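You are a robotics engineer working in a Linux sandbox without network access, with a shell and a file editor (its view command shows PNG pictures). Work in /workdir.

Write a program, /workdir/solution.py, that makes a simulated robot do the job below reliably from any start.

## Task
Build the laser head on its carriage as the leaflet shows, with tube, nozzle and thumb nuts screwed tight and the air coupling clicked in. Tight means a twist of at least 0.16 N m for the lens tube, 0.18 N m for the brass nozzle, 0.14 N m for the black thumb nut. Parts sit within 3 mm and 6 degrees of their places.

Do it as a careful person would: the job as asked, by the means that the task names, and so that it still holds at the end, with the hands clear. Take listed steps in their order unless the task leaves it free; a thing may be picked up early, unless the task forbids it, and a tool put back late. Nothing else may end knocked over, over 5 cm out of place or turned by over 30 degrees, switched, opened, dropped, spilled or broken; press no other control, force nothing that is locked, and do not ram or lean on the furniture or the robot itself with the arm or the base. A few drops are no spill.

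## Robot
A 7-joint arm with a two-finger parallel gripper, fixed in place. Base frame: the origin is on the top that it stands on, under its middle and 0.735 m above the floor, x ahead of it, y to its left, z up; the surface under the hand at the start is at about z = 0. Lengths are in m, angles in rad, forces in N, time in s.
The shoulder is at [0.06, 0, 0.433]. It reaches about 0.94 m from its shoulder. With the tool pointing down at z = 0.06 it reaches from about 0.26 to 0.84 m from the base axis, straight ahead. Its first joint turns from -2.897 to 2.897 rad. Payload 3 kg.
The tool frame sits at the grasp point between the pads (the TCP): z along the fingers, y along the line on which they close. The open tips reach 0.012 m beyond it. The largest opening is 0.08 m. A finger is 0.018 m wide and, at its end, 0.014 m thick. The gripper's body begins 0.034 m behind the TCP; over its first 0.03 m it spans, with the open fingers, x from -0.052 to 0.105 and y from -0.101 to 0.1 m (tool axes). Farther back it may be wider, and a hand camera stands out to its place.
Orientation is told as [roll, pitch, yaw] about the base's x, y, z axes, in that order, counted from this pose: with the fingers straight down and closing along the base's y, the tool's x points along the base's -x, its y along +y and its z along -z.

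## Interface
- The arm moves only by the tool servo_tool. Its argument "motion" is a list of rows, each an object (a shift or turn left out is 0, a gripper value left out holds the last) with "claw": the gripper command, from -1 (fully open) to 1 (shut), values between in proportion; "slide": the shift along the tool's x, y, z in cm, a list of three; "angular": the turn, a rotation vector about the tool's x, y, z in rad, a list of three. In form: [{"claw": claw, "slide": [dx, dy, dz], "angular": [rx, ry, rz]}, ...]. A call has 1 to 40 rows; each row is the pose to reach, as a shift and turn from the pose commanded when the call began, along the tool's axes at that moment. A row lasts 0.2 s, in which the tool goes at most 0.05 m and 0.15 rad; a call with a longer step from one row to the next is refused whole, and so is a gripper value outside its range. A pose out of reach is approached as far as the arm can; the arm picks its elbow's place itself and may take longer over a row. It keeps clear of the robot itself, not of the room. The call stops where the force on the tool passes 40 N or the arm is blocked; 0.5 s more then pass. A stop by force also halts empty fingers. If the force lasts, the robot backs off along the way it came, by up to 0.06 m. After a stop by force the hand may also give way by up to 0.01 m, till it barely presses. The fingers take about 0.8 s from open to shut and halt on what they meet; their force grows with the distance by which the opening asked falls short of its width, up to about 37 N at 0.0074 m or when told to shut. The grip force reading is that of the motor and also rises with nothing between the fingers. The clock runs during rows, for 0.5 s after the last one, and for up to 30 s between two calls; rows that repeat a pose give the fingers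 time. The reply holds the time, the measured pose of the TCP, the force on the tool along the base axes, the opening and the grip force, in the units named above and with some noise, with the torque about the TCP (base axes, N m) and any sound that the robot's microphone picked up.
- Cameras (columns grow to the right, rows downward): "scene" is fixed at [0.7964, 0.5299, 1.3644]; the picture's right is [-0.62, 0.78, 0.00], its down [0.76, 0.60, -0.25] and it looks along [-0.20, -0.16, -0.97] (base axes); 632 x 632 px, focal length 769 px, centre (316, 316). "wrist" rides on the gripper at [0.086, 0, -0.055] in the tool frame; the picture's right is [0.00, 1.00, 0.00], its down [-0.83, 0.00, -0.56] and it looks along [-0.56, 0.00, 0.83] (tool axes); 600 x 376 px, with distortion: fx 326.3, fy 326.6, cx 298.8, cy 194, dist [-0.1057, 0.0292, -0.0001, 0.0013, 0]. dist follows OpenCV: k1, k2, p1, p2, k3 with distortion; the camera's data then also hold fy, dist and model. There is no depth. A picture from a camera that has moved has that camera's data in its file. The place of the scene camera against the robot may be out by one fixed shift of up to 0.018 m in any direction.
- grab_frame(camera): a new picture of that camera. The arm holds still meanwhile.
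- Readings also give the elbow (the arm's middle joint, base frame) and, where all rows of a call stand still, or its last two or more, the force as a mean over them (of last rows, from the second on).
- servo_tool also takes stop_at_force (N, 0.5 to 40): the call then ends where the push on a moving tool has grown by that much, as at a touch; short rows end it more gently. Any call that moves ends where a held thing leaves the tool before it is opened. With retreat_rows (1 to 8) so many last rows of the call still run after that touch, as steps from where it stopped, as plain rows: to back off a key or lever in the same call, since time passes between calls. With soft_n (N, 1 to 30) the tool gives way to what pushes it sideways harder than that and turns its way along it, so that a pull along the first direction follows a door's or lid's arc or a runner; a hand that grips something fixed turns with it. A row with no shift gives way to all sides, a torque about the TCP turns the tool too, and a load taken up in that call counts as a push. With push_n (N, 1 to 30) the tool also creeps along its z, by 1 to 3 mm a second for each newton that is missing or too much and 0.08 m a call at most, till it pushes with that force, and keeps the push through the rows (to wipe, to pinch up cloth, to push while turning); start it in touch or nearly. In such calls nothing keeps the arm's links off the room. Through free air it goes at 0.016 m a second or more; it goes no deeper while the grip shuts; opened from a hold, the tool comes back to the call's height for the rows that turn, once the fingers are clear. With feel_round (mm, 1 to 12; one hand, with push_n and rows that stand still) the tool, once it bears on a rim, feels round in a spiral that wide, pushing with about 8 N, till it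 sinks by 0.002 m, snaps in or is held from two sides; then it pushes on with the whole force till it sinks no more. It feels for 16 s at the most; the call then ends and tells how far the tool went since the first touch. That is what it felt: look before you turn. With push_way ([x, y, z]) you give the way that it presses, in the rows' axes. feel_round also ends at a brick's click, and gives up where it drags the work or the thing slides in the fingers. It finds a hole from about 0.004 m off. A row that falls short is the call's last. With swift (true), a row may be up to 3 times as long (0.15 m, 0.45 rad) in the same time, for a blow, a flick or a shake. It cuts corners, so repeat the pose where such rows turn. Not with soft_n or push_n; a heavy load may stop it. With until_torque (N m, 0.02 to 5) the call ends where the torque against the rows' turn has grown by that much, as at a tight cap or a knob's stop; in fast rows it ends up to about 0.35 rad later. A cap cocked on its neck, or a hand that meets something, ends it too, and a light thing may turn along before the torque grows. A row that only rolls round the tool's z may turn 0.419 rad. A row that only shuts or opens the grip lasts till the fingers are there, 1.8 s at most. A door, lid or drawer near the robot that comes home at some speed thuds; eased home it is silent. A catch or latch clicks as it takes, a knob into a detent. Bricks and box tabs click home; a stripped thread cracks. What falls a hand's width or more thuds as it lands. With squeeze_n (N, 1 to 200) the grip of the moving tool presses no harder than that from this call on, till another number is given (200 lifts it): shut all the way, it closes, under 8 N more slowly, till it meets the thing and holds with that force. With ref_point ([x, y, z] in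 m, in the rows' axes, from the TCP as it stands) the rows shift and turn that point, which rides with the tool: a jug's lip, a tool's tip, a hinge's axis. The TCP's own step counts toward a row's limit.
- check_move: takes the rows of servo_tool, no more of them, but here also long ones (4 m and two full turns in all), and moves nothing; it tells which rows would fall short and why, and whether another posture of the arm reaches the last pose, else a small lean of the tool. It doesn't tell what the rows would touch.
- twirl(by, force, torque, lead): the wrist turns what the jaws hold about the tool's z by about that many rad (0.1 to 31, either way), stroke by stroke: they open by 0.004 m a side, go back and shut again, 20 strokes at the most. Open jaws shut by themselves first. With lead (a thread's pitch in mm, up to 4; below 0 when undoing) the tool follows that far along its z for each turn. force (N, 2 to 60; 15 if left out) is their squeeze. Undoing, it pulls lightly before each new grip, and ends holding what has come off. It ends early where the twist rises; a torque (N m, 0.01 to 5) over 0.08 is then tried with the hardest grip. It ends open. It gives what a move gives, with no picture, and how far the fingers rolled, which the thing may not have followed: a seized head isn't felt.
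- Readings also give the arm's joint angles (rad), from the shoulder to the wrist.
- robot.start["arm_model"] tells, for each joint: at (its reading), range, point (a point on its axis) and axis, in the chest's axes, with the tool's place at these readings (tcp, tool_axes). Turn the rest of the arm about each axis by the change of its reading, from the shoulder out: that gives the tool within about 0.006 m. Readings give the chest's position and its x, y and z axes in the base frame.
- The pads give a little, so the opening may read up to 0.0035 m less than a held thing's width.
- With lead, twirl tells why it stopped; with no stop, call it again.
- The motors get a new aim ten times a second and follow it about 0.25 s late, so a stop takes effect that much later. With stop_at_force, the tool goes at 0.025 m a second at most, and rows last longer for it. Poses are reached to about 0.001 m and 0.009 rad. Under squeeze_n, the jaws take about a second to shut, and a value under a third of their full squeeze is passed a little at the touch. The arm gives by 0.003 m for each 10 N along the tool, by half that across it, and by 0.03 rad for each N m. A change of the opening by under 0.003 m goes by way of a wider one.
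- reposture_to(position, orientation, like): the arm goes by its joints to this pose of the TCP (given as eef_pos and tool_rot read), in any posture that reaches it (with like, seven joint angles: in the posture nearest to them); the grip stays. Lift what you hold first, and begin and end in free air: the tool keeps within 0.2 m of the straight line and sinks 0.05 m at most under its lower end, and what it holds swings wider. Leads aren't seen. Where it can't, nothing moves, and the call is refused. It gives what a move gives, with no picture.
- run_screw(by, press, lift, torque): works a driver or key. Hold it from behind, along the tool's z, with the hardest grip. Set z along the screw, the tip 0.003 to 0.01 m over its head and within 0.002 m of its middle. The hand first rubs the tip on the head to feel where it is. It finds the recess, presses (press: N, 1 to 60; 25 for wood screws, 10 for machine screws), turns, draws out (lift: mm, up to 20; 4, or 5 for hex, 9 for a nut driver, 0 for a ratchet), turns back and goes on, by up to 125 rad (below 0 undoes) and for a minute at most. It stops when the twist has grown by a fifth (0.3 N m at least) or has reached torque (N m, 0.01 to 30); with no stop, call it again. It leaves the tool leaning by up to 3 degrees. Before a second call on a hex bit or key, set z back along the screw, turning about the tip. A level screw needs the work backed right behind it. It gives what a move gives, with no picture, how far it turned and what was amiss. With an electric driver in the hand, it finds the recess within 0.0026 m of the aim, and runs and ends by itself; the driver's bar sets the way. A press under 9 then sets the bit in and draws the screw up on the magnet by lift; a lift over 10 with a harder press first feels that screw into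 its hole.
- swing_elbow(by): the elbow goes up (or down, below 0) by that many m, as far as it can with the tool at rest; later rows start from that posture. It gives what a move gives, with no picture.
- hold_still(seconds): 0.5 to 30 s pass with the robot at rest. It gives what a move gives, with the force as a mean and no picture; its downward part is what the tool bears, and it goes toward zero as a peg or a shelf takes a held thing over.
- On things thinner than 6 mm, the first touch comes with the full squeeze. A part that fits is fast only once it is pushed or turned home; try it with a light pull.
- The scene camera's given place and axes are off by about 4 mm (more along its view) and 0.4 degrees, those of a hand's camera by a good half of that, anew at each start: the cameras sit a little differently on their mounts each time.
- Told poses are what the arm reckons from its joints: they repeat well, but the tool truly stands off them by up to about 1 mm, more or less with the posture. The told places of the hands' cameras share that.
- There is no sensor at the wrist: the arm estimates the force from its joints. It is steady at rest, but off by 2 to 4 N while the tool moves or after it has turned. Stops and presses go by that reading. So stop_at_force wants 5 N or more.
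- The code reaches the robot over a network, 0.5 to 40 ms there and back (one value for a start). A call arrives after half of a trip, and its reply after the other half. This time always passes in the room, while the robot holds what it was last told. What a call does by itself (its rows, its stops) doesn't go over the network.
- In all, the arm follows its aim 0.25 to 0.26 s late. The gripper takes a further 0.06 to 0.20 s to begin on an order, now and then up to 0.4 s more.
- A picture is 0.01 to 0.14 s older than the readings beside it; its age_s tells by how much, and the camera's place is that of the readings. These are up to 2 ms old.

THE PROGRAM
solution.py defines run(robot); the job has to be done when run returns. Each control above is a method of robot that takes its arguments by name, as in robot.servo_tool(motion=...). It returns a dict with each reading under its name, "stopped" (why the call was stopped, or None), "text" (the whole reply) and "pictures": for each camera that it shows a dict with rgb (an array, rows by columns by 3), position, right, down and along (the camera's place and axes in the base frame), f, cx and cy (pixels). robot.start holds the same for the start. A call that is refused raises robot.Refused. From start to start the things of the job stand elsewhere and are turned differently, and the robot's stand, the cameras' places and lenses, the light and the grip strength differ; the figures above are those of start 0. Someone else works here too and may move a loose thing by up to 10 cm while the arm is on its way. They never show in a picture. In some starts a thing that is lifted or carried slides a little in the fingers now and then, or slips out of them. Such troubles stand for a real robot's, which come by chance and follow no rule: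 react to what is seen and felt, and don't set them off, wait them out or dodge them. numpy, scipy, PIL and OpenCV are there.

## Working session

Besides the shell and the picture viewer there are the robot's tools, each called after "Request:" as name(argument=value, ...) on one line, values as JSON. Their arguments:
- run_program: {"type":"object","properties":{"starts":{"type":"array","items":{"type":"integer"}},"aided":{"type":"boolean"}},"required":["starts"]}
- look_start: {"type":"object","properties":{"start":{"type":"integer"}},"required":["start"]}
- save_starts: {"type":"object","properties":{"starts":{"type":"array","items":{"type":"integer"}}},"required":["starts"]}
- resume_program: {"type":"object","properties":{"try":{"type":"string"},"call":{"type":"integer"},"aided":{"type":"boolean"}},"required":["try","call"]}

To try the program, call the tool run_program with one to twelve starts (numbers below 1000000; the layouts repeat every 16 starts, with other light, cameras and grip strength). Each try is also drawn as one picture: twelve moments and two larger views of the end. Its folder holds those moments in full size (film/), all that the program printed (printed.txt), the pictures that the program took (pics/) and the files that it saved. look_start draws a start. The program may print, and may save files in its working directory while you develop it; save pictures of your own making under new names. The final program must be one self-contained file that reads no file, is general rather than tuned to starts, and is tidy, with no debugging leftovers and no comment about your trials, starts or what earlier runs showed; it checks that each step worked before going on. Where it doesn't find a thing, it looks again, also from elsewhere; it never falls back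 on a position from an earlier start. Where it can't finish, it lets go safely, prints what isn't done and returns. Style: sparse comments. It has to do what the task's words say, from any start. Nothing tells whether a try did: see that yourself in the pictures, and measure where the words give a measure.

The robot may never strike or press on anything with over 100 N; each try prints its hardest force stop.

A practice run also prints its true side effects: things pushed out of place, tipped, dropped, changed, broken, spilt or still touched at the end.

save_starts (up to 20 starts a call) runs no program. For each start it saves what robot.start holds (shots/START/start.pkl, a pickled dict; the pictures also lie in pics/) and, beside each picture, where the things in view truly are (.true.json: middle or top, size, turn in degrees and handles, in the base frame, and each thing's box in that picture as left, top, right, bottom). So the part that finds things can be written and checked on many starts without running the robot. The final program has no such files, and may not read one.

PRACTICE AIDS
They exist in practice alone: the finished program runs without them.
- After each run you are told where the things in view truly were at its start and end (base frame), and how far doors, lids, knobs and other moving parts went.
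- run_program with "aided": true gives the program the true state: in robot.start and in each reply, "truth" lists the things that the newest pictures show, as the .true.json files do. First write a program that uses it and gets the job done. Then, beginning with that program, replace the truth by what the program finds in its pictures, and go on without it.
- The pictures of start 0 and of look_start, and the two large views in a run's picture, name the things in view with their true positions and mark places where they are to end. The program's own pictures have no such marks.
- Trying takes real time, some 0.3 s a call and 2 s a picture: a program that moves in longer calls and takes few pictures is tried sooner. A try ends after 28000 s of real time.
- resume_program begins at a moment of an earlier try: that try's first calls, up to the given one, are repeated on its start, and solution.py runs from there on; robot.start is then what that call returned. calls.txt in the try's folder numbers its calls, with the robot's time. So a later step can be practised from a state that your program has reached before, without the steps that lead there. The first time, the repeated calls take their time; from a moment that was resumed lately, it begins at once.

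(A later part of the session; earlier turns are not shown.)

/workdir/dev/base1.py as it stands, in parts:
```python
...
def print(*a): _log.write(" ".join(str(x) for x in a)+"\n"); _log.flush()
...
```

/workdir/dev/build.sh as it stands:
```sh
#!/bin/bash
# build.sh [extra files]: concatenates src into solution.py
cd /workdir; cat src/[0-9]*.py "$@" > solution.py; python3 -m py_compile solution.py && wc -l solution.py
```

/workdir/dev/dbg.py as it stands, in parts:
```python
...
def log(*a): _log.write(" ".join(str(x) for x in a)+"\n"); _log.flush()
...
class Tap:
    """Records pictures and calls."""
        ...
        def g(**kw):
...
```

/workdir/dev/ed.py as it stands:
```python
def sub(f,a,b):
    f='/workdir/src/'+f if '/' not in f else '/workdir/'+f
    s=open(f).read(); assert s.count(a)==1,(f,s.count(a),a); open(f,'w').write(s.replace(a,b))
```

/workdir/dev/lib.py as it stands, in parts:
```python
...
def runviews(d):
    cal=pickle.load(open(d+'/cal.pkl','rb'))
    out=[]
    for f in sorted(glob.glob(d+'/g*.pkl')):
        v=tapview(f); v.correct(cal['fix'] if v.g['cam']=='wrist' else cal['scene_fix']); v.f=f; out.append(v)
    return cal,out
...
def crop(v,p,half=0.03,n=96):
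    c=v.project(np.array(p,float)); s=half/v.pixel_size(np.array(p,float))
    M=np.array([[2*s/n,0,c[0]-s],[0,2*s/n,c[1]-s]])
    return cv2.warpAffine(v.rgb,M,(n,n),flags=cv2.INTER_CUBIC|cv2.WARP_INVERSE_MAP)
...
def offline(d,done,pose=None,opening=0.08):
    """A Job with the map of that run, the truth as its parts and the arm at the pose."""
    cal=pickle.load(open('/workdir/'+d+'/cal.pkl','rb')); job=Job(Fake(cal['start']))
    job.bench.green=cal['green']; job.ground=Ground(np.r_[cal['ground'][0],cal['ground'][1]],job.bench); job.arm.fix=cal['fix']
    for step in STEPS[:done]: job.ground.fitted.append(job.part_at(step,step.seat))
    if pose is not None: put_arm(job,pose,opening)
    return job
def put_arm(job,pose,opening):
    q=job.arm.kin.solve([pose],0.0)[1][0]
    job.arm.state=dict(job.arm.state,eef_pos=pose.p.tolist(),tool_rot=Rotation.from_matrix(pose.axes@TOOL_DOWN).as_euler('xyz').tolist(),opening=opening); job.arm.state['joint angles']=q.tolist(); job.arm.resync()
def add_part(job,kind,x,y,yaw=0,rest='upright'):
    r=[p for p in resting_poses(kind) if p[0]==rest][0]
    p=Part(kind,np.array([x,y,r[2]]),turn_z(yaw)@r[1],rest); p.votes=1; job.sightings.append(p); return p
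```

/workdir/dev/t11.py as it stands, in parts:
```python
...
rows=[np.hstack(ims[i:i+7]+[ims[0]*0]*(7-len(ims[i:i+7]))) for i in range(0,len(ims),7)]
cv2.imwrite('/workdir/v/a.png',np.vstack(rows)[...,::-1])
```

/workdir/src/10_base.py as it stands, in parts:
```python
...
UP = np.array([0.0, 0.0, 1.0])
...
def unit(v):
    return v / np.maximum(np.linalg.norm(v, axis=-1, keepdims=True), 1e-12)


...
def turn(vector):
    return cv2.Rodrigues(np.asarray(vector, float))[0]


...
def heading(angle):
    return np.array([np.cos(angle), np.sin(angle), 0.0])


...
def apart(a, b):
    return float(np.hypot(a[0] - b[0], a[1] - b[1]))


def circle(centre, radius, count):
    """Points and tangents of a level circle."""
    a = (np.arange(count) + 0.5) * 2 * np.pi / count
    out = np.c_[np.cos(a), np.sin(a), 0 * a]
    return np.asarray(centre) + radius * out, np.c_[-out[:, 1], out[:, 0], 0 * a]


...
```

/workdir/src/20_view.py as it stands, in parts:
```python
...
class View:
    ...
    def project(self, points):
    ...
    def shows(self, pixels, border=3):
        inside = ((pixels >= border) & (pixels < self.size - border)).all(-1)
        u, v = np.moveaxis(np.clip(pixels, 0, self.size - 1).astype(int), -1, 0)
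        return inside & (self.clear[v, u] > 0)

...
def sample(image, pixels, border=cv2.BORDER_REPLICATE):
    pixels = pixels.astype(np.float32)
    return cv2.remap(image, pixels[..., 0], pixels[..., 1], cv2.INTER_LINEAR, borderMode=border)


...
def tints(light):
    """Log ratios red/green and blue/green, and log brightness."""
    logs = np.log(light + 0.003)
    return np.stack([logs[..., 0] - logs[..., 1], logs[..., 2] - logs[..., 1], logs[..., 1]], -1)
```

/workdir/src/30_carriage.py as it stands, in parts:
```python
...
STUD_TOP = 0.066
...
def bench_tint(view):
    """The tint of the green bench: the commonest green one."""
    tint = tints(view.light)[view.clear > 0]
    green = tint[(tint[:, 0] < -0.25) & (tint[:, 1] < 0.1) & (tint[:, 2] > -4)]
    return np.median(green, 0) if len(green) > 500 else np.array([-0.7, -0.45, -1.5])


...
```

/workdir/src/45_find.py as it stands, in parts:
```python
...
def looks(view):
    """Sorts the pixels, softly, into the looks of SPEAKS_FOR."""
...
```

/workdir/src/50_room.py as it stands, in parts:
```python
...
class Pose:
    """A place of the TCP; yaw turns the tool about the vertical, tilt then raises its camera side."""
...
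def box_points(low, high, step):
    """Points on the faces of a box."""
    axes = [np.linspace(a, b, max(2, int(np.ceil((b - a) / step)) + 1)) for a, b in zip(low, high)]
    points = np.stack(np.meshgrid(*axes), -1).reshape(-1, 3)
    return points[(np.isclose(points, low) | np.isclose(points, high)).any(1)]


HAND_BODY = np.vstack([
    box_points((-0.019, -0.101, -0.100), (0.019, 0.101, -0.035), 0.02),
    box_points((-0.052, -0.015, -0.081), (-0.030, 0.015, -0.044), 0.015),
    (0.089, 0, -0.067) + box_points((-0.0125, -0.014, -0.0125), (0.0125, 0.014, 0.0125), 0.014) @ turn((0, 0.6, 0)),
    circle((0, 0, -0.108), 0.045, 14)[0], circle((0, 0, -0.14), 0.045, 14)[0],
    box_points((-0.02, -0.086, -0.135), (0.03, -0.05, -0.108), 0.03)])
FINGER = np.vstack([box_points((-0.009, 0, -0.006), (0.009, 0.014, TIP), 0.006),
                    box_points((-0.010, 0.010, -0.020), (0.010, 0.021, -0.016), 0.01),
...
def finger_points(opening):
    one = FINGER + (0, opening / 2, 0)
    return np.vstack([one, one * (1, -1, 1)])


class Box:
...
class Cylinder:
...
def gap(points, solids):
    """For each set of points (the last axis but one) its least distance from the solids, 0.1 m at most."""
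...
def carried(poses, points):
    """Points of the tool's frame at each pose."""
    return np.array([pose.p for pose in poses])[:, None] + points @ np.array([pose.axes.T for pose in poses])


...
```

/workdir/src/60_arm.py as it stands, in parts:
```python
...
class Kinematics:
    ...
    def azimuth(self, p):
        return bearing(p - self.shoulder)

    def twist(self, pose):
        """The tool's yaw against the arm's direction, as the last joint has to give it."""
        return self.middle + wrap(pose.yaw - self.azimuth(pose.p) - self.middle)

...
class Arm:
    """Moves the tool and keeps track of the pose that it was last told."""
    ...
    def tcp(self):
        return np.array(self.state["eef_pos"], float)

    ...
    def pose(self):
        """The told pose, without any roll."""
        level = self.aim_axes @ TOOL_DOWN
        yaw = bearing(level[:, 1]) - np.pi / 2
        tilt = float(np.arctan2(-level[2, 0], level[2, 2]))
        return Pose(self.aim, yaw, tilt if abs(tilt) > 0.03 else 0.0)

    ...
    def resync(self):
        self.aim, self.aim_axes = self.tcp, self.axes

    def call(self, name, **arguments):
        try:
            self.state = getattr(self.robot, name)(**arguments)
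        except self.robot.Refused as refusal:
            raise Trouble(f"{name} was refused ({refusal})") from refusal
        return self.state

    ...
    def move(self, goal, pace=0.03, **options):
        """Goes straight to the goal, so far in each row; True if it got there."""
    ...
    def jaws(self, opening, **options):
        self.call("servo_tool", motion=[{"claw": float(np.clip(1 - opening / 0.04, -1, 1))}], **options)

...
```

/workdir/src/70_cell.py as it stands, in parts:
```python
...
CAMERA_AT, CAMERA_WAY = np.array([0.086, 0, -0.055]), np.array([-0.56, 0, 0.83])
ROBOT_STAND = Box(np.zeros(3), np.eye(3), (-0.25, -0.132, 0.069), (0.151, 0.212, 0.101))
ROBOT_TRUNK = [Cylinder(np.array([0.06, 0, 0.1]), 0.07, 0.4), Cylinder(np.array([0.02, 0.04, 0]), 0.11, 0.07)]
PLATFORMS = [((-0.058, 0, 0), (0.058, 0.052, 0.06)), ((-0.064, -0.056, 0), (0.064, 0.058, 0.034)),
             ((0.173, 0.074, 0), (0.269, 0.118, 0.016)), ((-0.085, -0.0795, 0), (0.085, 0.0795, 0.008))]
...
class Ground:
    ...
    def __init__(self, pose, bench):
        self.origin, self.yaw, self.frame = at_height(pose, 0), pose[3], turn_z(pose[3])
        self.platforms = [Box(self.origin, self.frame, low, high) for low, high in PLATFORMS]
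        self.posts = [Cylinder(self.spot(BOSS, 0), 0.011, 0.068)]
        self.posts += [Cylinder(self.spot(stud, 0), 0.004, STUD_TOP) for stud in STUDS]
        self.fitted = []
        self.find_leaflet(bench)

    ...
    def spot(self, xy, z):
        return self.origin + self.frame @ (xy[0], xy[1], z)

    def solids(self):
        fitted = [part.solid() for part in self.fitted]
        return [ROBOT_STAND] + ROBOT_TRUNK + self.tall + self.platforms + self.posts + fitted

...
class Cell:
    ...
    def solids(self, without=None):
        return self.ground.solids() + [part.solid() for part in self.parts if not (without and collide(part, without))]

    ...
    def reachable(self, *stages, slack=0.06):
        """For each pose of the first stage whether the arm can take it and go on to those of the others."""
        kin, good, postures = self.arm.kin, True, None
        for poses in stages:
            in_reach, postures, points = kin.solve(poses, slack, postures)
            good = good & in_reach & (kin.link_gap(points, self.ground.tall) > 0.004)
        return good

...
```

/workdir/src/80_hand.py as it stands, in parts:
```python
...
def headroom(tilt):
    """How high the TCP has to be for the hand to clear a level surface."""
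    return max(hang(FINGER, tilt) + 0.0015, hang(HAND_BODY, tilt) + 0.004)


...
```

```bash
cd /workdir/dev && python3 - <<'E'
from ed import sub
sub('50_room.py','''    box_points((-0.019, -0.101, -0.100), (0.019, 0.101, -0.035), 0.02),
    box_points((-0.052, -0.015, -0.081), (-0.030, 0.015, -0.044), 0.015),
    (0.089, 0, -0.067) + box_points((-0.0125, -0.014, -0.0125), (0.0125, 0.014, 0.0125), 0.014) @ turn((0, 0.6, 0)),
    circle((0, 0, -0.108), 0.045, 14)[0], circle((0, 0, -0.14), 0.045, 14)[0],
''','''    box_points((-0.019, -0.101, -0.100), (0.019, 0.101, -0.035), 0.02),
    box_points((-0.019, -0.101, -0.035), (0.019, 0.101, -0.035), 0.008),
    box_points((-0.052, -0.015, -0.081), (-0.030, 0.015, -0.044), 0.008),
    (0.089, 0, -0.067) + box_points((-0.0125, -0.014, -0.0125), (0.0125, 0.014, 0.0125), 0.008) @ turn((0, 0.6, 0)),
    circle((0, 0, -0.108), 0.045, 28)[0], circle((0, 0, -0.14), 0.045, 14)[0],
''')
sub('50_room.py','''    axes = [np.linspace(a, b, max(2, int(np.ceil((b - a) / step)) + 1)) for a, b in zip(low, high)]
''','''    axes = [np.linspace(a, b, int(np.ceil((b - a) / step)) + 1) for a, b in zip(low, high)]
''')
sub('70_cell.py','''ROBOT_STAND = Box(np.zeros(3), np.eye(3), (-0.25, -0.132, 0.069), (0.151, 0.212, 0.101))
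ROBOT_TRUNK = [Cylinder(np.array([0.06, 0, 0.1]), 0.07, 0.4), Cylinder(np.array([0.02, 0.04, 0]), 0.11, 0.07)]
''','''ROBOT_STAND = Box(np.zeros(3), np.eye(3), (-0.25, -0.131, 0.069), (0.150, 0.212, 0.101))
ROBOT_TRUNK = [Cylinder(np.array([0.06, 0, 0.1]), 0.096, 0.045), Cylinder(np.array([0.06, 0, 0.145]), 0.106, 0.36),
               Cylinder(np.array([0.02, 0.04, 0]), 0.118, 0.07)]
''')
sub('70_cell.py','Cylinder(self.spot(stud, 0), 0.004, STUD_TOP)','Cylinder(self.spot(stud, 0), 0.005, STUD_TOP)')
E
cat > t15.py <<'E'
from lib import *
print(len(HAND_BODY))
def search(d,done,kind,x,y,zs,others=()):
    job=offline(d,done); put_arm(job,Pose([0.4,0,0.2],0),0.08); p=add_part(job,kind,x,y)
    for o in others: add_part(job,*o)
    r=p.shape.radius; az=job.arm.kin.azimuth(p.middle)
    for e in (0,0.004,0.008):
      for s in (0,-(0.036-r),0.036-r):
        poses=[Pose(p.foot+max(zs,headroom(t))*UP+e*np.sign(t)*heading(yaw)+s*heading(yaw+np.pi/2),yaw,t) for t in np.arange(-0.62,1.0,0.04) for yaw in np.radians(np.arange(0,360,4))]
        op=0.08 if s else 2*r+0.006
        room=job.room(poses,op,p); idx=np.argsort(-room)[:40]; ok=job.reachable([poses[i] for i in idx],slack=0.03)
        i=idx[ok.argmax()]; P=poses[i]
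        b=carried([P],np.vstack([HAND_BODY,finger_points(op)])); lim=sorted((round(gap(b,[so])[0]*1000,1),k) for k,so in enumerate(job.solids(p)))[:3]
        print(kind,'e',e,'s %.3f'%s,'room %.1f'%(room[i]*1000),ok.any(),'tw %.0f tilt %.2f z %.3f'%(np.degrees(job.arm.kin.twist(P)),P.tilt,P.p[2]),lim)
search('runs/016_start12',2,'wheel',0.164,0.054,0.0137)
search('runs/016_start27',7,'pointer',0.18,-0.043,0.025)
E
time python3 t15.py
```

```text
566
wheel e 0 s 0.000 room -2.8 True tw 152 tilt -0.62 z 0.017 [(np.float64(-2.8), 0), (np.float64(-1.0), 8), (np.float64(8.8), 1)]
wheel e 0 s -0.021 room 0.1 True tw 126 tilt -0.62 z 0.017 [(np.float64(0.1), 0), (np.float64(0.2), 4), (np.float64(1.9), 3)]
wheel e 0 s 0.021 room 1.7 True tw -54 tilt 0.66 z 0.016 [(np.float64(1.7), 3), (np.float64(2.1), 0), (np.float64(4.1), 8)]
wheel e 0.004 s 0.000 room 0.2 True tw 149 tilt -0.62 z 0.017 [(np.float64(0.2), 0), (np.float64(6.3), 8), (np.float64(8.3), 4)]
wheel e 0.004 s -0.021 room 3.4 True tw 131 tilt -0.62 z 0.017 [(np.float64(3.4), 0), (np.float64(6.9), 4), (np.float64(7.9), 3)]
wheel e 0.004 s 0.021 room 5.0 True tw -52 tilt 0.66 z 0.016 [(np.float64(5.0), 8), (np.float64(5.6), 3), (np.float64(5.8), 0)]
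wheel e 0.008 s 0.000 room 4.0 True tw 150 tilt -0.62 z 0.017 [(np.float64(4.2), 0), (np.float64(6.6), 8), (np.float64(8.5), 4)]
wheel e 0.008 s -0.021 room 4.7 True tw 132 tilt -0.58 z 0.016 [(np.float64(4.7), 0), (np.float64(7.8), 4), (np.float64(9.5), 8)]
wheel e 0.008 s 0.021 room 5.3 True tw -51 tilt 0.66 z 0.016 [(np.float64(5.3), 8), (np.float64(7.5), 1), (np.float64(7.8), 2)]
pointer e 0 s 0.000 room 11.8 True tw 200 tilt -0.62 z 0.025 [(np.float64(13.2), 0), (np.float64(14.2), 1), (np.float64(17.0), 8)]
pointer e 0 s -0.030 room 17.0 True tw 49 tilt 0.82 z 0.025 [(np.float64(17.3), 2), (np.float64(18.7), 0), (np.float64(24.8), 1)]
pointer e 0 s 0.030 room 14.3 True tw -135 tilt -0.58 z 0.025 [(np.float64(14.3), 0), (np.float64(16.8), 8), (np.float64(26.3), 3)]
pointer e 0.004 s 0.000 room 14.6 True tw 199 tilt -0.58 z 0.025 [(np.float64(14.6), 0), (np.float64(15.7), 1), (np.float64(16.5), 8)]
pointer e 0.004 s -0.030 room 17.0 True tw 51 tilt 0.82 z 0.025 [(np.float64(17.5), 0), (np.float64(21.5), 2), (np.float64(28.8), 3)]
pointer e 0.004 s 0.030 room 16.5 True tw 224 tilt -0.54 z 0.025 [(np.float64(16.5), 0), (np.float64(17.7), 8), (np.float64(28.5), 3)]
pointer e 0.008 s 0.000 room 16.0 True tw 199 tilt -0.54 z 0.025 [(np.float64(16.0), 0), (np.float64(17.2), 1), (np.float64(18.1), 8)]
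pointer e 0.008 s -0.030 room 19.4 True tw 50 tilt 0.78 z 0.025 [(np.float64(19.4), 0), (np.float64(21.1), 2), (np.float64(29.1), 1)]
pointer e 0.008 s 0.030 room 18.6 True tw 220 tilt -0.54 z 0.025 [(np.float64(18.6), 8), (np.float64(19.4), 0), (np.float64(30.9), 1)]
real	0m35.141s
user	0m30.724s
sys	0m4.603s
```

```bash
cd /workdir && cat > dev/exp.py <<'E'

def yaw_of(t,arm,name):
    t.grab_frame(camera='wrist')
    c=[x for x in t.truth if x['name'] in name and apart(x['centre'],arm.tcp)<0.01]
    return [(x['yaw'],x['centre'][2]) for x in c]
def run(robot):
    t=Tap(robot); arm=Arm(t) if 'arm_model' in robot.start else None
    if arm is None:
        arm=Arm.__new__(Arm); arm.robot=t; arm.state=robot.start; arm.resync()
    name=('black thumb nut',) if arm.tcp[2]<0.08 else ('lens tube',) if arm.tcp[2]<0.097 else ('brass nozzle',)
    log('Y0',yaw_of(t,arm,name))
    if arm.state['joint angles'][6]>1.7:
        r=arm.call('twirl',by=12,force=35,torque=0.22,lead=1.0); arm.resync(); log('Y1',yaw_of(t,arm,name))
    arm.move(Pose(arm.tcp,arm.pose.yaw+1.0))
    r=t.hold_still(seconds=1); log('FREE',r['ft_torque'])
    arm.jaws(0,squeeze_n=200)
    r=t.hold_still(seconds=1); log('SHUT',r['ft_torque'],r['grasp_force'])
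    for k in range(26):
        by=0.015 if k<12 else 0.06
        t.servo_tool(motion=[{'angular':[0,0,by]}]*3); r=t.last
        log('T',k,r['tool_rot'][2],r['ft_torque'],yaw_of(t,arm,name) if k%2 else '', 'CRACK' if 'crack' in r['text'] else '')
    arm.resync(); arm.jaws(0.05)
    r=t.hold_still(seconds=1); log('FREE',r['ft_torque'])
E
dev/build.sh dev/dbg.py dev/exp.py; grep "rose to" runs/016_start29/log.txt | cut -c1-12;  grep "rose to" runs/016_start30/log.txt | cut -c1-12; sed -n 120,126p runs/016_start31/calls.txt | cut -c1-80
```

```text
1827 solution.py
  #121 twirl
  #156 twirl
  #247 twirl
  #307 twirl
  #110 twirl
  #142 twirl
  #250 twirl
  #309 twirl
120 227.6 s servo_tool
121 289.2 s twirl
122 354.7 s twirl
123 417.3 s twirl
124 483.7 s twirl
125 550.1 s twirl
126 551.5 s servo_tool
```

Request:
resume_program(try="runs/016_start31", call=123, aided=true)

```text
start 31: the program ran to its end; ended at 434 s after 46 calls; force stops 0; side effects: none; picture: runs/018_start31/film.png
truly, at the start (base frame, m): blue mirror slide middle [0.738, 0.323, 0.018], turned 88.0 degrees; red dot pointer middle [0.513, 0.093, 0.017], turned -69.0 degrees; mounted lens middle [0.581, 0.116, 0.008], turned -64.0 degrees; red seal ring middle [0.747, 0.138, 0.004], turned 96.0 degrees; white guide wheel middle [0.384, 0.376, 0.006], turned 95.0 degrees; steel spacer middle [0.399, 0.111, 0.005], turned -56.0 degrees; white guide wheel middle [0.413, 0.304, 0.006], turned -129.0 degrees; air coupling middle [0.457, 0.219, 0.023], turned 104.0 degrees; lens tube middle [0.622, 0.453, 0.018], turned -65.0 degrees; brass nozzle middle [0.6, 0.349, 0.021], turned -71.0 degrees; black thumb nut middle [0.439, 0.47, 0.007], turned -140.0 degrees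; black thumb nut middle [0.492, 0.433, 0.007], turned -174.0 degrees; drilled block middle [0.31, 0.14, 0.008], turned 180.0 degrees; leaflet middle [0.454, -0.056, 0.133], turned 179.0 degrees
truly, at the end (base frame, m): blue mirror slide middle [0.738, 0.323, 0.018], turned 88.0 degrees; red dot pointer middle [0.513, 0.093, 0.017], turned -69.0 degrees; mounted lens middle [0.581, 0.116, 0.008], turned -64.0 degrees; red seal ring middle [0.747, 0.138, 0.004], turned 96.0 degrees; white guide wheel middle [0.492, 0.27, 0.05], turned 72.0 degrees; steel spacer middle [0.568, 0.27, 0.039], turned -45.0 degrees; white guide wheel middle [0.568, 0.27, 0.05], turned -165.0 degrees; lens tube middle [0.622, 0.453, 0.018], turned -65.0 degrees; brass nozzle middle [0.6, 0.349, 0.021], turned -71.0 degrees; black thumb nut middle [0.439, 0.47, 0.007], turned -140.0 degrees; black thumb nut middle [0.568, 0.27, 0.062], turned 158.0 degrees; drilled block middle [0.31, 0.14, 0.008], turned 180.0 degrees; leaflet middle [0.454, -0.056, 0.133], turned 179.0 degrees
```

```bash
cd /workdir && grep -E "^(Y|T |FREE|SHUT)|twirl" runs/018_start31/log.txt | cut -c1-330
```

```text
Y0 [(161.0, 0.062)]
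FREE [0.12, -0.27, 0.04]
SHUT [0.13, -0.27, 0.02] 41.2
T 0 1.349 [0.08, -0.35, 0.2]  
T 1 1.332 [0.11, -0.25, 0.21] [(160.0, 0.062)] 
T 2 1.321 [0.04, -0.22, 0.25]  
T 3 1.302 [0.1, -0.27, 0.3] [(158.0, 0.062)] 
T 4 1.291 [0.04, -0.16, 0.28]  
T 5 1.278 [0.13, -0.21, 0.32] [(158.0, 0.062)] 
T 6 1.259 [0.09, -0.24, 0.3]  
T 7 1.241 [0.17, -0.21, 0.22] [(158.0, 0.062)] 
T 8 1.231 [0.15, -0.16, 0.26]  
T 9 1.213 [0.15, -0.3, 0.24] [(158.0, 0.062)] 
T 10 1.196 [0.09, -0.25, 0.21]  
T 11 1.18 [0.13, -0.36, 0.24] [(158.0, 0.062)] 
T 12 1.117 [0.08, -0.32, 0.16]  
T 13 1.058 [0.1, -0.29, 0.04] [(158.0, 0.062)] 
T 14 0.993 [0.24, -0.19, -0.11]  
T 15 0.943 [0.11, -0.01, 0.04] [(158.0, 0.062)] 
T 16 0.882 [-0.05, -0.18, 0.16]  
T 17 0.824 [0.18, -0.22, 0.3] [(158.0, 0.062)] 
T 18 0.767 [-0.05, -0.13, 0.28]  
T 19 0.702 [-0.04, -0.1, 0.21] [(158.0, 0.062)] 
T 20 0.641 [0.29, -0.14, 0.1]  
T 21 0.579 [0.14, -0.16, 0.11] [(158.0, 0.062)] 
T 22 0.513 [0.18, 0.09, -0.04]  
T 23 0.454 [0.18, -0.04, 0.04] [(158.0, 0.062)] 
T 24 0.399 [0.16, -0.09, 0.2]  
T 25 0.345 [0.17, -0.16, 0.33] [(158.0, 0.062)] 
FREE [0.39, -0.13, 0.01]
```

Request:
resume_program(try="runs/016_start29", call=307, aided=true)

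```text
start 29: the program ran to its end; ended at 1150 s after 46 calls; force stops 0; side effects: none; picture: runs/019_start29/film.png
truly, at the start (base frame, m): blue mirror slide middle [0.676, -0.455, 0.018], turned 102.0 degrees; red dot pointer middle [0.316, -0.433, 0.017], turned -164.0 degrees; mounted lens middle [0.719, -0.329, 0.008], turned -98.0 degrees; red seal ring middle [0.598, -0.447, 0.004], turned -166.0 degrees; white guide wheel middle [0.369, -0.135, 0.006], turned 104.0 degrees; steel spacer middle [0.286, -0.234, 0.005], turned -22.0 degrees; white guide wheel middle [0.588, -0.326, 0.006], turned 123.0 degrees; air coupling middle [0.499, -0.214, 0.015], turned 107.0 degrees; lens tube middle [0.779, -0.258, 0.018], turned -180.0 degrees; brass nozzle middle [0.618, -0.508, 0.021], turned 44.0 degrees; black thumb nut middle [0.096, -0.158, 0.007], turned -158.0 degrees; black thumb nut middle [0.458, 0.036, 0.007], turned -92.0 degrees; drilled block middle [0.177, -0.191, 0.008], turned 135.0 degrees
truly, at the end (base frame, m): blue mirror slide middle [0.413, -0.328, 0.06], turned 135.0 degrees; red dot pointer middle [0.341, -0.275, 0.059], turned -151.0 degrees; white guide wheel middle [0.451, -0.281, 0.05], turned 23.0 degrees; steel spacer middle [0.451, -0.281, 0.039], turned -6.0 degrees; white guide wheel middle [0.398, -0.228, 0.05], turned 115.0 degrees; air coupling middle [0.36, -0.257, 0.065], turned 91.0 degrees; lens tube middle [0.382, -0.297, 0.078], turned 159.0 degrees; brass nozzle middle [0.382, -0.297, 0.11], turned -13.0 degrees; black thumb nut middle [0.397, -0.228, 0.062], turned -78.0 degrees; black thumb nut middle [0.451, -0.281, 0.062], turned -128.0 degrees; drilled block middle [0.177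, -0.191, 0.008], turned 135.0 degrees; leaflet middle [0.158, -0.457, 0.133], turned 134.0 degrees
```

Request:
resume_program(try="runs/016_start30", call=250, aided=true)

```text
start 30: the program ran to its end; ended at 884 s after 46 calls; force stops 0; side effects: none; picture: runs/020_start30/film.png
truly, at the start (base frame, m): blue mirror slide middle [0.395, 0.12, 0.018], turned -179.0 degrees; red dot pointer middle [0.359, 0.115, 0.017], turned 98.0 degrees; mounted lens middle [0.679, 0.23, 0.008], turned 7.0 degrees; red seal ring middle [0.652, 0.313, 0.004], turned 45.0 degrees; steel spacer middle [0.289, 0.292, 0.005], turned -50.0 degrees; white guide wheel middle [0.444, 0.295, 0.006], turned -61.0 degrees; steel spacer middle [0.415, 0.065, 0.005], turned 4.0 degrees; white guide wheel middle [0.655, 0.177, 0.006], turned 92.0 degrees; air coupling middle [0.407, 0.372, 0.015], turned -108.0 degrees; lens tube middle [0.894, 0.063, 0.018], turned 151.0 degrees; brass nozzle middle [0.696, 0.034, 0.021], turned 89.0 degrees; black thumb nut middle [0.237, 0.175, 0.007], turned 41.0 degrees; black thumb nut middle [0.418, 0.189, 0.007], turned 155.0 degrees; leaflet middle [0.446, -0.1, 0.133], turned 178.0 degrees; drilled block middle [0.31, 0.04, 0.008], turned 180.0 degrees
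truly, at the end (base frame, m): blue mirror slide middle [0.574, 0.11, 0.06], turned 180.0 degrees; red dot pointer middle [0.486, 0.097, 0.059], turned 84.0 degrees; mounted lens middle [0.679, 0.23, 0.008], turned 7.0 degrees; red seal ring middle [0.652, 0.313, 0.004], turned 45.0 degrees; steel spacer middle [0.568, 0.17, 0.039], turned -82.0 degrees; white guide wheel middle [0.568, 0.17, 0.05], turned -74.0 degrees; steel spacer middle [0.492, 0.17, 0.039], turned 16.0 degrees; white guide wheel middle [0.492, 0.17, 0.05], turned 44.0 degrees; air coupling middle [0.486, 0.123, 0.065], turned -139.0 degrees; lens tube middle [0.53, 0.11, 0.078], turned 15.0 degrees; brass nozzle middle [0.696, 0.034, 0.021], turned 89.0 degrees; black thumb nut middle [0.492, 0.17, 0.062], turned 17.0 degrees; black thumb nut middle [0.568, 0.17, 0.062], turned 116.0 degrees; leaflet middle [0.446, -0.1, 0.133], turned 178.0 degrees; drilled block middle [0.31, 0.04, 0.008], turned 180.0 degrees
```

```bash
cd /workdir; for d in runs/019* runs/020*; do echo $d; grep -E "^(Y|T |FREE|SHUT)|twirl" $d/log.txt | sed -E 's/^T ([0-9]+) [-0-9.]+ \[[^,]*, [^,]*, ([^]]*)\]/\1:\2/' | cut -c1-330 | tr '\n' ' '; echo; done
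```

```text
runs/019_start29
Y0 [(13.0, 0.11)] FREE [-0.39, -0.21, -0.21] SHUT [-0.34, -0.23, -0.19] 43.1 0:0.01   1:0.0 [(12.0, 0.11)]  2:0.05   3:0.02 [(10.0, 0.11)]  4:0.02   5:0.11 [(8.0, 0.11)]  6:0.05   7:0.07 [(7.0, 0.11)]  8:0.11   9:0.13 [(5.0, 0.11)]  10:0.11   11:0.13 [(3.0, 0.11)]  12:0.14   13:0.14 [(-3.0, 0.11)]  14:0.24   15:0.3 [(-10.0, 0.11)]  16:0.26   17:0.18 [(-11.0, 0.11)]  18:0.1   19:0.1 [(-12.0, 0.11)]  20:-0.02   21:-0.01 [(-12.0, 0.11)]  22:-0.21   23:0.05 [(-12.0, 0.11)]  24:0.35   25:0.39 [(-13.0, 0.11)]  FREE [0.09, -0.23, -0.21] 
runs/020_start30
Y0 [(21.0, 0.078)] FREE [-0.08, -0.08, 0.08] SHUT [0.02, -0.05, 0.07] 23.3 0:0.25   1:0.31 [(20.0, 0.078)]  2:0.36   3:0.31 [(18.0, 0.078)]  4:0.26   5:0.27 [(16.0, 0.078)]  6:0.34   7:0.38 [(15.0, 0.078)]  8:0.33   9:0.41 [(15.0, 0.078)]  10:0.32   11:0.39 [(15.0, 0.078)]  12:0.2   13:0.16 [(15.0, 0.078)]  14:0.26   15:0.08 [(15.0, 0.078)]  16:0.05   17:0.41 [(15.0, 0.078)]  18:0.48   19:0.33 [(15.0, 0.078)]  20:0.37   21:0.29 [(15.0, 0.078)]  22:0.13   23:0.13 [(15.0, 0.078)]  24:0.01   25:0.07 [(15.0, 0.078)]  FREE [-0.29, -0.06, 0.06] 
```

```bash
cd /workdir; for s in 29 20 30 23 17 24 27 2 31; do echo "== $s: $(grep -E '^HOLD' runs/016_start$s/log.txt | python3 -c "
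import sys,re
for l in sys.stdin:
    m=re.match(r'HOLD (\w+) \[(.*?)\] ([\d.]+) true (.*)',l); t=re.search(r'array\(\[(.*?)\]\), (\d+)',m[4])
    e=[float(x) for x in m[2].split()]
    if not t: print(m[1],'unseen;',end=' '); continue
    v=[float(x) for x in t[1].split(',')]
    if max(abs(x) for x in v)>1.9 or int(t[2])>2: print(m[1],'est',e,m[3],'true',v,'tilt',t[2],';',end=' ')
") | FOOT $(grep '^FOOT' runs/016_start$s/log.txt | awk '{print $NF}' | head -14 | tr '\n' ' ') | $(grep -E '^(PUT|  ! (check|insert|pick))' runs/016_start$s/log.txt | head -8 | cut -c1-60| tr '\n' ';') round=$(grep -c feel_round runs/016_start$s/log.txt)"; done
```

```text
== 29: wheel est [1.4, 1.1, 0.0] 0.82 true [2.0, -0.4, -0.0] tilt 0 ; slide est [-0.6, -0.3, 0.0] 0.58 true [-2.1, -0.7, -0.0] tilt 0 ; lens est [-0.3, -0.5, 0.0] 0.39 true [-2.5, -0.2, 0.7] tilt 0 ; ring est [0.5, -0.6, -0.0] 0.62 true [-2.4, -0.7, 0.9] tilt 0 ;  | FOOT -0.3 -0.3 -0.9 -0.6 -0.2 -0.2 0.3 -0.2 -0.4 0.0 -0.1 0.0 -0.5  | PUT spacer 0.2 upright;PUT nut 0.5 upright; round=5
== 20:  | FOOT 0.6 0.4 -0.1 -0.1 0.5 0.6 0.4 0.2 0.3 0.6 0.6 0.9 0.3  | PUT nozzle 0.62 upright; round=2
== 30: nozzle est [0.4, -0.5, -0.0] 0.38 true [2.1, -0.3, -0.4] tilt 0 ;  | FOOT 0.8 0.8 0.1 0.0 0.9 0.7 0.8 0.5 0.5 1.1 0.9 0.9 0.6  | PUT nut 0.2 upright;PUT tube 0.5 upright;  ! check_fingers Dropped the tube left the fingers;  ! insert Dropped the tube left the fingers; round=5
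== 23:  | FOOT 0.9 0.6 0.2 0.1 0.8 0.8 0.7 0.6 0.8 0.9 5.3 1.0 1.1 0.7  | PUT nut 0.2 upright;PUT tube 0.35 upright;PUT lens 0.0 upright; round=2
== 17: tube est [-1.2, 0.3, 0.0] 0.72 true [-2.4, -0.1, -0.2] tilt 0 ;  | FOOT 0.4 0.1 -0.4 -0.3 0.3 0.5 0.4 0.3 0.1 0.5 0.2 0.6 -0.0  | PUT spacer 0.2 upright;PUT pointer -0.62 lying;PUT pointer -0.62 upright;PUT pointer -0.62 upright;PUT pointer -0.62 lying;PUT pointer -0.62 upright;PUT nozzle 0.2 upright; round=4
== 24:  | FOOT 0.2 0.2 -0.5 -0.2 0.3 0.4 0.3 0.2 0.1 0.4 0.4 0.5 0.2  | PUT nozzle 0.2 upright; round=4
== 27:  | FOOT 0.2 0.3 -0.3 -0.2 0.4 0.4 0.4  | PUT spacer 0.5 upright;  ! pick Trouble a move ended early (out of reach);  ! pick Trouble reposture_to was refused (it found no way t;  ! pick Trouble reposture_to was refused (it found no way t;  ! pick Trouble reposture_to was refused (it found no way t;  ! pick Trouble reposture_to was refused (it found no way t;  ! pick Trouble reposture_to was refused (it found no way t;  ! pick Trouble reposture_to was refused (it found no way t; round=5
== 2:  | FOOT 0.6 0.6 0.0 0.1 0.6 0.7 6.5 6.6 6.5 6.7 6.7 6.5 6.5  | PUT nut 0.2 upright; round=1
== 31: spacer est [-0.5, -0.3, -0.0] 0.59 true [-2.0, -0.6, -0.2] tilt 0 ; wheel est [0.1, -0.4, 0.0] 0.61 true [-2.0, -0.4, 0.8] tilt 0 ;  | FOOT 0.5 0.5 0.0 0.1 0.9 6.8 7.2 7.1 7.1 7.0 7.1 7.0  |   ! pick Trouble reposture_to was refused (it found no way t;PUT spacer 0.2 upright; round=2
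```

```bash
cd /workdir && F='repos|servo [0-9]+  |picture'; awk '/^STEP lens call/,/^STEP seal/' runs/016_start23/log.txt | grep -vE "$F" | cut -c1-250 | sed -n 4,22p; echo; awk '/^STEP pointer/,/^STEP mirror/' runs/016_start17/log.txt | grep -E "^(TOOK|PUT|  saw|  grip|HOLD)" | cut -c1-170; echo;  awk '/^STEP lens tube/,/^STEP lens call/' runs/016_start30/log.txt | grep -E "^(TOOK|PUT|  saw|HOLD|  !)|left the tool" | cut -c1-250
```

```text
  grip lens [0.2493 0.738  0.019 ] upright tw -52 tilt 0.00 open 0.032 then 0.00 upright
  #241 servo 11 {'stop_at_force': 8} 841.1 [0.2494, 0.7382, 0.0194] [-0.002, 0.002, 0.417] F [-0.6, -0.2, -1.2] o 0.0324 0.1 q [1.4, 0.0, 0.9, -0.0, 0.9, 0.9] 
  #242 servo 1 {'squeeze_n': 30} 842.5 [0.2494, 0.7382, 0.0194] [-0.002, 0.002, 0.417] F [-0.4, 0.0, -1.2] o 0.0156 26.1 q [1.4, 0.0, 0.9, -0.0, 0.9, 0.9] 
TOOK lens [0.2493 0.738  0.0075] [ 0.1513 -0.     11.9005] open 0.0156 [('lens', [0.249, 0.738, 0.008], 0, 73.0)]
HOLD lens [-1.1 -1.1  0. ] 0.46 true [(array([-0.2, -0.6, -0.5]), 0)]
  #246 servo 5 {'stop_at_force': 5} 848.4 [0.3387, 0.4306, 0.1206] [0.004, -0.002, 0.175] F [0.5, -1.1, 1.2] o 0.0156 26.3 q [0.5, -0.0, 2.3, 0.0, 0.3, 0.8] 
  #247 servo 10 {'stop_at_force': 5.0} 850.2 [0.3387, 0.4307, 0.1153] [0.004, 0.0, 0.175] F [0.4, 0.6, -0.1] o 0.0156 25.6 q [0.5, -0.0, 2.3, 0.0, 0.3, 0.8] ["stopped in row 6: the force on the tool changed by as much as was asked; the commanded pose
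  #248 servo 4 {'push_n': 6, 'feel_round': 4} 855.5 [0.3393, 0.4285, 0.115] [0.014, -0.007, 0.185] F [0.2, -0.2, 0.6] o 0.0158 26.7 q [0.5, 0.0, 2.3, 0.0, 0.3, 0.8] ['the tool went since the first touch: [0.0002, -0.0024, 0.0003]', 'stopped in row 4:
IN lens [ -1.   -0.4 -95.6] 0.09
FAST lens True
  #253 servo 4 {'stop_at_force': 5} 861.4 [0.3396, 0.4295, 0.1225] [0.0, 0.003, 0.185] F [-0.7, 0.5, 1.7] o 0.0036 0.1 q [0.5, -0.0, 2.3, 0.0, 0.3, 0.8] 
  #254 servo 7 {'stop_at_force': 5.0} 862.6 [0.3396, 0.4295, 0.1223] [-0.002, 0.005, 0.185] F [-0.3, -0.5, 0.6] o 0.0036 0.1 q [0.5, -0.0, 2.3, 0.0, 0.3, 0.8] ["stopped in row 3: the force on the tool changed by as much as was asked; the commanded po
FOOT lens 5.3
TAKEBACK lens 0.09530000000000001
  #258 servo 6 {'stop_at_force': 8} 867.0 [0.3399, 0.4294, 0.1148] [0.004, -0.004, 0.208] F [1.4, 1.0, 2.2] o 0.0276 0.2 q [0.5, -0.0, 2.3, 0.0, 0.3, 0.8] 
  #259 servo 1 {'squeeze_n': 30} 868.3 [0.3398, 0.4299, 0.1149] [0.002, 0.002, 0.21] F [1.6, 1.6, 1.8] o 0.0156 28.6 q [0.5, 0.0, 2.3, 0.0, 0.3, 0.8] 
TOOK lens [0.3398 0.4295 0.1028] [ 0.0226 -0.     12.0992] open 0.0156 [('lens', [0.34, 0.43, 0.098], 1, 69.0)]
  #260 servo 12 {'stop_at_force': 8} 871.2 [0.34, 0.4296, 0.1336] [0.002, 0.002, 0.21] F [-0.5, -0.6, -2.5] o 0.0156 28.8 q [0.5, 0.0, 2.3, 0.0, 0.3, 0.8] 
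PUT lens 0.0 upright

  grip pointer [0.6992 0.0308 0.0294] inverted tw -63 tilt 0.90 open 0.024 then -0.62 lying
  saw pointer/inverted(0.695 0.037 t1.11 v1.50)
  grip pointer [0.6986 0.0313 0.0294] inverted tw -63 tilt 0.90 open 0.024 then -0.62 lying
TOOK pointer [0.6951 0.0374 0.017 ] [-5.2129 -0.     13.3454] open 0.0106 [('pointer', [0.695, 0.039, 0.017], 0, -20.0)]
PUT pointer -0.62 lying
  grip pointer [0.713  0.0227 0.0174] lying tw -82 tilt 0.90 open 0.024 then -0.62 upright
  saw pointer/lying(0.713 0.022 t1.22 v1.17)
  grip pointer [0.7129 0.0218 0.0173] lying tw -82 tilt 0.90 open 0.024 then -0.62 upright
TOOK pointer [0.7129 0.0218 0.006 ] [-8.7658  0.      6.4878] open 0.0108 [('pointer', [0.713, 0.023, 0.006], 90, 10.0)]
PUT pointer -0.62 upright
PUT pointer -0.62 upright
  grip pointer [0.7131 0.0229 0.032 ] upright tw -86 tilt 0.00 open 0.024 then 0.00 upright
  saw pointer/inverted(0.714 0.023 t1.34 v0.79)
  grip pointer [0.7158 0.0299 0.0294] inverted tw 69 tilt 0.90 open 0.024 then -0.62 lying
  saw pointer/inverted(0.713 0.024 t1.09 v1.33)
  grip pointer [0.7156 0.0305 0.0294] inverted tw 69 tilt 0.90 open 0.024 then -0.62 lying
TOOK pointer [0.7135 0.0239 0.017 ] [-5.1471  0.     13.6103] open 0.0106 [('pointer', [0.714, 0.024, 0.017], 180, 69.0)]
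PUT pointer -0.62 lying
  grip pointer [0.7148 0.045  0.0174] lying tw 68 tilt 0.90 open 0.024 then -0.62 upright
  saw pointer/lying(0.716 0.044 t1.30 v1.25)
  grip pointer [0.7156 0.044  0.0172] lying tw 69 tilt 0.90 open 0.024 then -0.62 upright
TOOK pointer [0.7156 0.044  0.006 ] [-8.9489  0.      7.0631] open 0.011 [('pointer', [0.715, 0.044, 0.006], 90, -18.0)]
PUT pointer -0.62 upright
  grip pointer [0.7145 0.0446 0.032 ] upright tw 68 tilt 0.00 open 0.024 then 0.00 upright
  saw pointer(0.715 0.044 t1.01 v0.96) tube(0.645 0.247 t0.51 v1.50)
  grip pointer [0.7147 0.0441 0.032 ] upright tw 68 tilt 0.00 open 0.024 then 0.00 upright
TOOK pointer [0.7147 0.0441 0.017 ] [ 0.2705  0.     14.7986] open 0.0112 [('pointer', [0.715, 0.045, 0.017], 0, -97.0)]
HOLD pointer [ 0.4 -0.3  0. ] 0.42 true [(array([-0.2,  0.8, -0.3]), 0)]

  saw tube(0.895 0.063 t1.08 v0.53)
  saw tube(0.895 0.063 t1.07 v1.05)
TOOK tube [0.8947 0.063  0.018 ] [-5.7527  0.     10.1893] open 0.0292 [('tube', [0.894, 0.062, 0.018], 0, 151.0)]
PUT tube 0.5 upright
  saw tube(0.770 0.105 t1.15 v1.10) ring(0.652 0.314 t1.16 v1.50) lens(0.679 0.232 t1.12 v1.50) nozzle(0.697 0.035 t0.54 v1.29) wheel/lying(0.640 -0.020 t0.50 v-0.05) spacer/lying(0.619 0.072 t0.67 v0.12)
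TOOK tube [0.77   0.1049 0.018 ] [ 0.0481 -0.     12.1001] open 0.0292 [('tube', [0.77, 0.104, 0.018], 0, 151.0)]
  #233 servo 6  707.9 [0.7701, 0.105, 0.133] [-0.004, -0.001, -3.138] F [0.4, 0.4, -0.7] o 0.0 18.1 q [0.9, -0.0, 1.4, 0.0, 0.8, -3.0] ['stopped in row 6: the held thing left the tool; the commanded pose is now the measured one']
  ! travel Trouble a move ended early (stopped in row 6: the held thing left the tool; the commanded pose is now the measured one)
  ! check_fingers Dropped the tube left the fingers
  ! insert Dropped the tube left the fingers
  saw nozzle(0.697 0.035 t1.08 v1.50) tube(0.770 0.107 t1.08 v0.53) ring(0.653 0.314 t0.67 v1.50) spacer/lying(0.615 0.066 t0.53 v-0.02)
  saw nozzle(0.696 0.034 t1.21 v1.50) tube(0.770 0.106 t1.12 v1.10) ring(0.652 0.314 t1.14 v1.50) lens(0.679 0.231 t0.80 v1.50) spacer/lying(0.656 -0.019 t0.59 v0.04)
TOOK tube [0.7697 0.1062 0.018 ] [-0.5312 -0.     12.099 ] open 0.0286 [('tube', [0.769, 0.105, 0.018], 0, 152.0)]
HOLD tube [-0.1  1.1 -0. ] 0.53 true [(array([-0.3,  1.2, -0.7]), 0)]
```

```bash
cd /workdir/dev && cat > t16.py <<'E'
from lib import *
ims=[]
for d in sorted(glob.glob('/workdir/runs/016_*'))+['/workdir/runs/015_start0','/workdir/runs/015_start10']:
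    cal,vs=runviews(d); got=[]
    for v in vs:
        if v.g['cam']!='wrist' or v.g['tag']!='pointer': continue
        for t in v.g['truth'] or []:
            if t['name']=='red dot pointer' and t['tilt']!=90 and t['centre'][2]<0.02:
                c=np.array(t['centre']); top=c+0.017*UP
                if v.shows(v.project(top)):
                    px=v.project(circle(top,0.0015,8)[0]); tn=(tints(v.light)-bench_tint(v)); 
                    val=np.median(sample(tn,px[None])[0],0); side=np.median(sample(tn,v.project(np.array([c+0.006*unit((v.eye-c)*(1,1,0))+z*UP for z in np.linspace(-.01,.01,9)]))[None])[0],0)
                    got.append((crop(v,c,0.025,110),t['tilt'],val,side,np.median(sample(looks(v)[...,2].copy(),px[None]))))
    for im,tl,val,side,red in got[:(6 if '17' in d else 1)]:
        im=im.copy(); cv2.putText(im,d.split('start')[1]+('i' if tl else ''),(2,12),0,0.45,(255,255,0),1); ims.append(im); print(d[-8:],tl,val.round(2),side.round(2),round(float(red),2))
while len(ims)%8: ims.append(ims[0]*0)
cv2.imwrite('/workdir/v/a.png',cv2.resize(np.vstack([np.hstack(ims[i:i+8]) for i in range(0,len(ims),8)]),None,fx=1.6,fy=1.6)[...,::-1])
E
python3 t16.py
```

```text
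_start17 0 [ 2.79  0.25 -1.62] [ 0.22 -1.11 -2.53] 1.0
_start17 180 [ 1.52 -0.78 -3.31] [ 0.64 -2.07 -1.7 ] 0.0
_start17 180 [ 1.46 -0.57 -3.09] [ 0.45 -1.01 -1.74] 0.0
_start17 0 [ 1.5   0.2  -0.24] [ 0.38 -1.62 -2.68] 0.91
_start20 0 [ 3.6   0.47 -1.86] [ 0.75 -1.43 -1.8 ] 1.0
_start23 0 [ 1.56  0.36 -0.08] [ 0.49 -1.15 -2.88] 0.98
_start24 0 [1.49 0.37 0.2 ] [ 0.51 -0.83 -2.46] 0.92
_start29 0 [ 2.27  0.31 -1.06] [ 0.13 -0.88 -2.02] 1.0
_start30 0 [ 4.27  0.4  -2.35] [ 0.6  -1.55 -2.04] 1.0
5_start0 0 [ 3.35  0.38 -1.85] [ 0.48 -1.58 -2.12] 1.0
_start10 0 [ 4.51  0.36 -3.14] [ 0.55 -2.26 -1.71] 1.0
```

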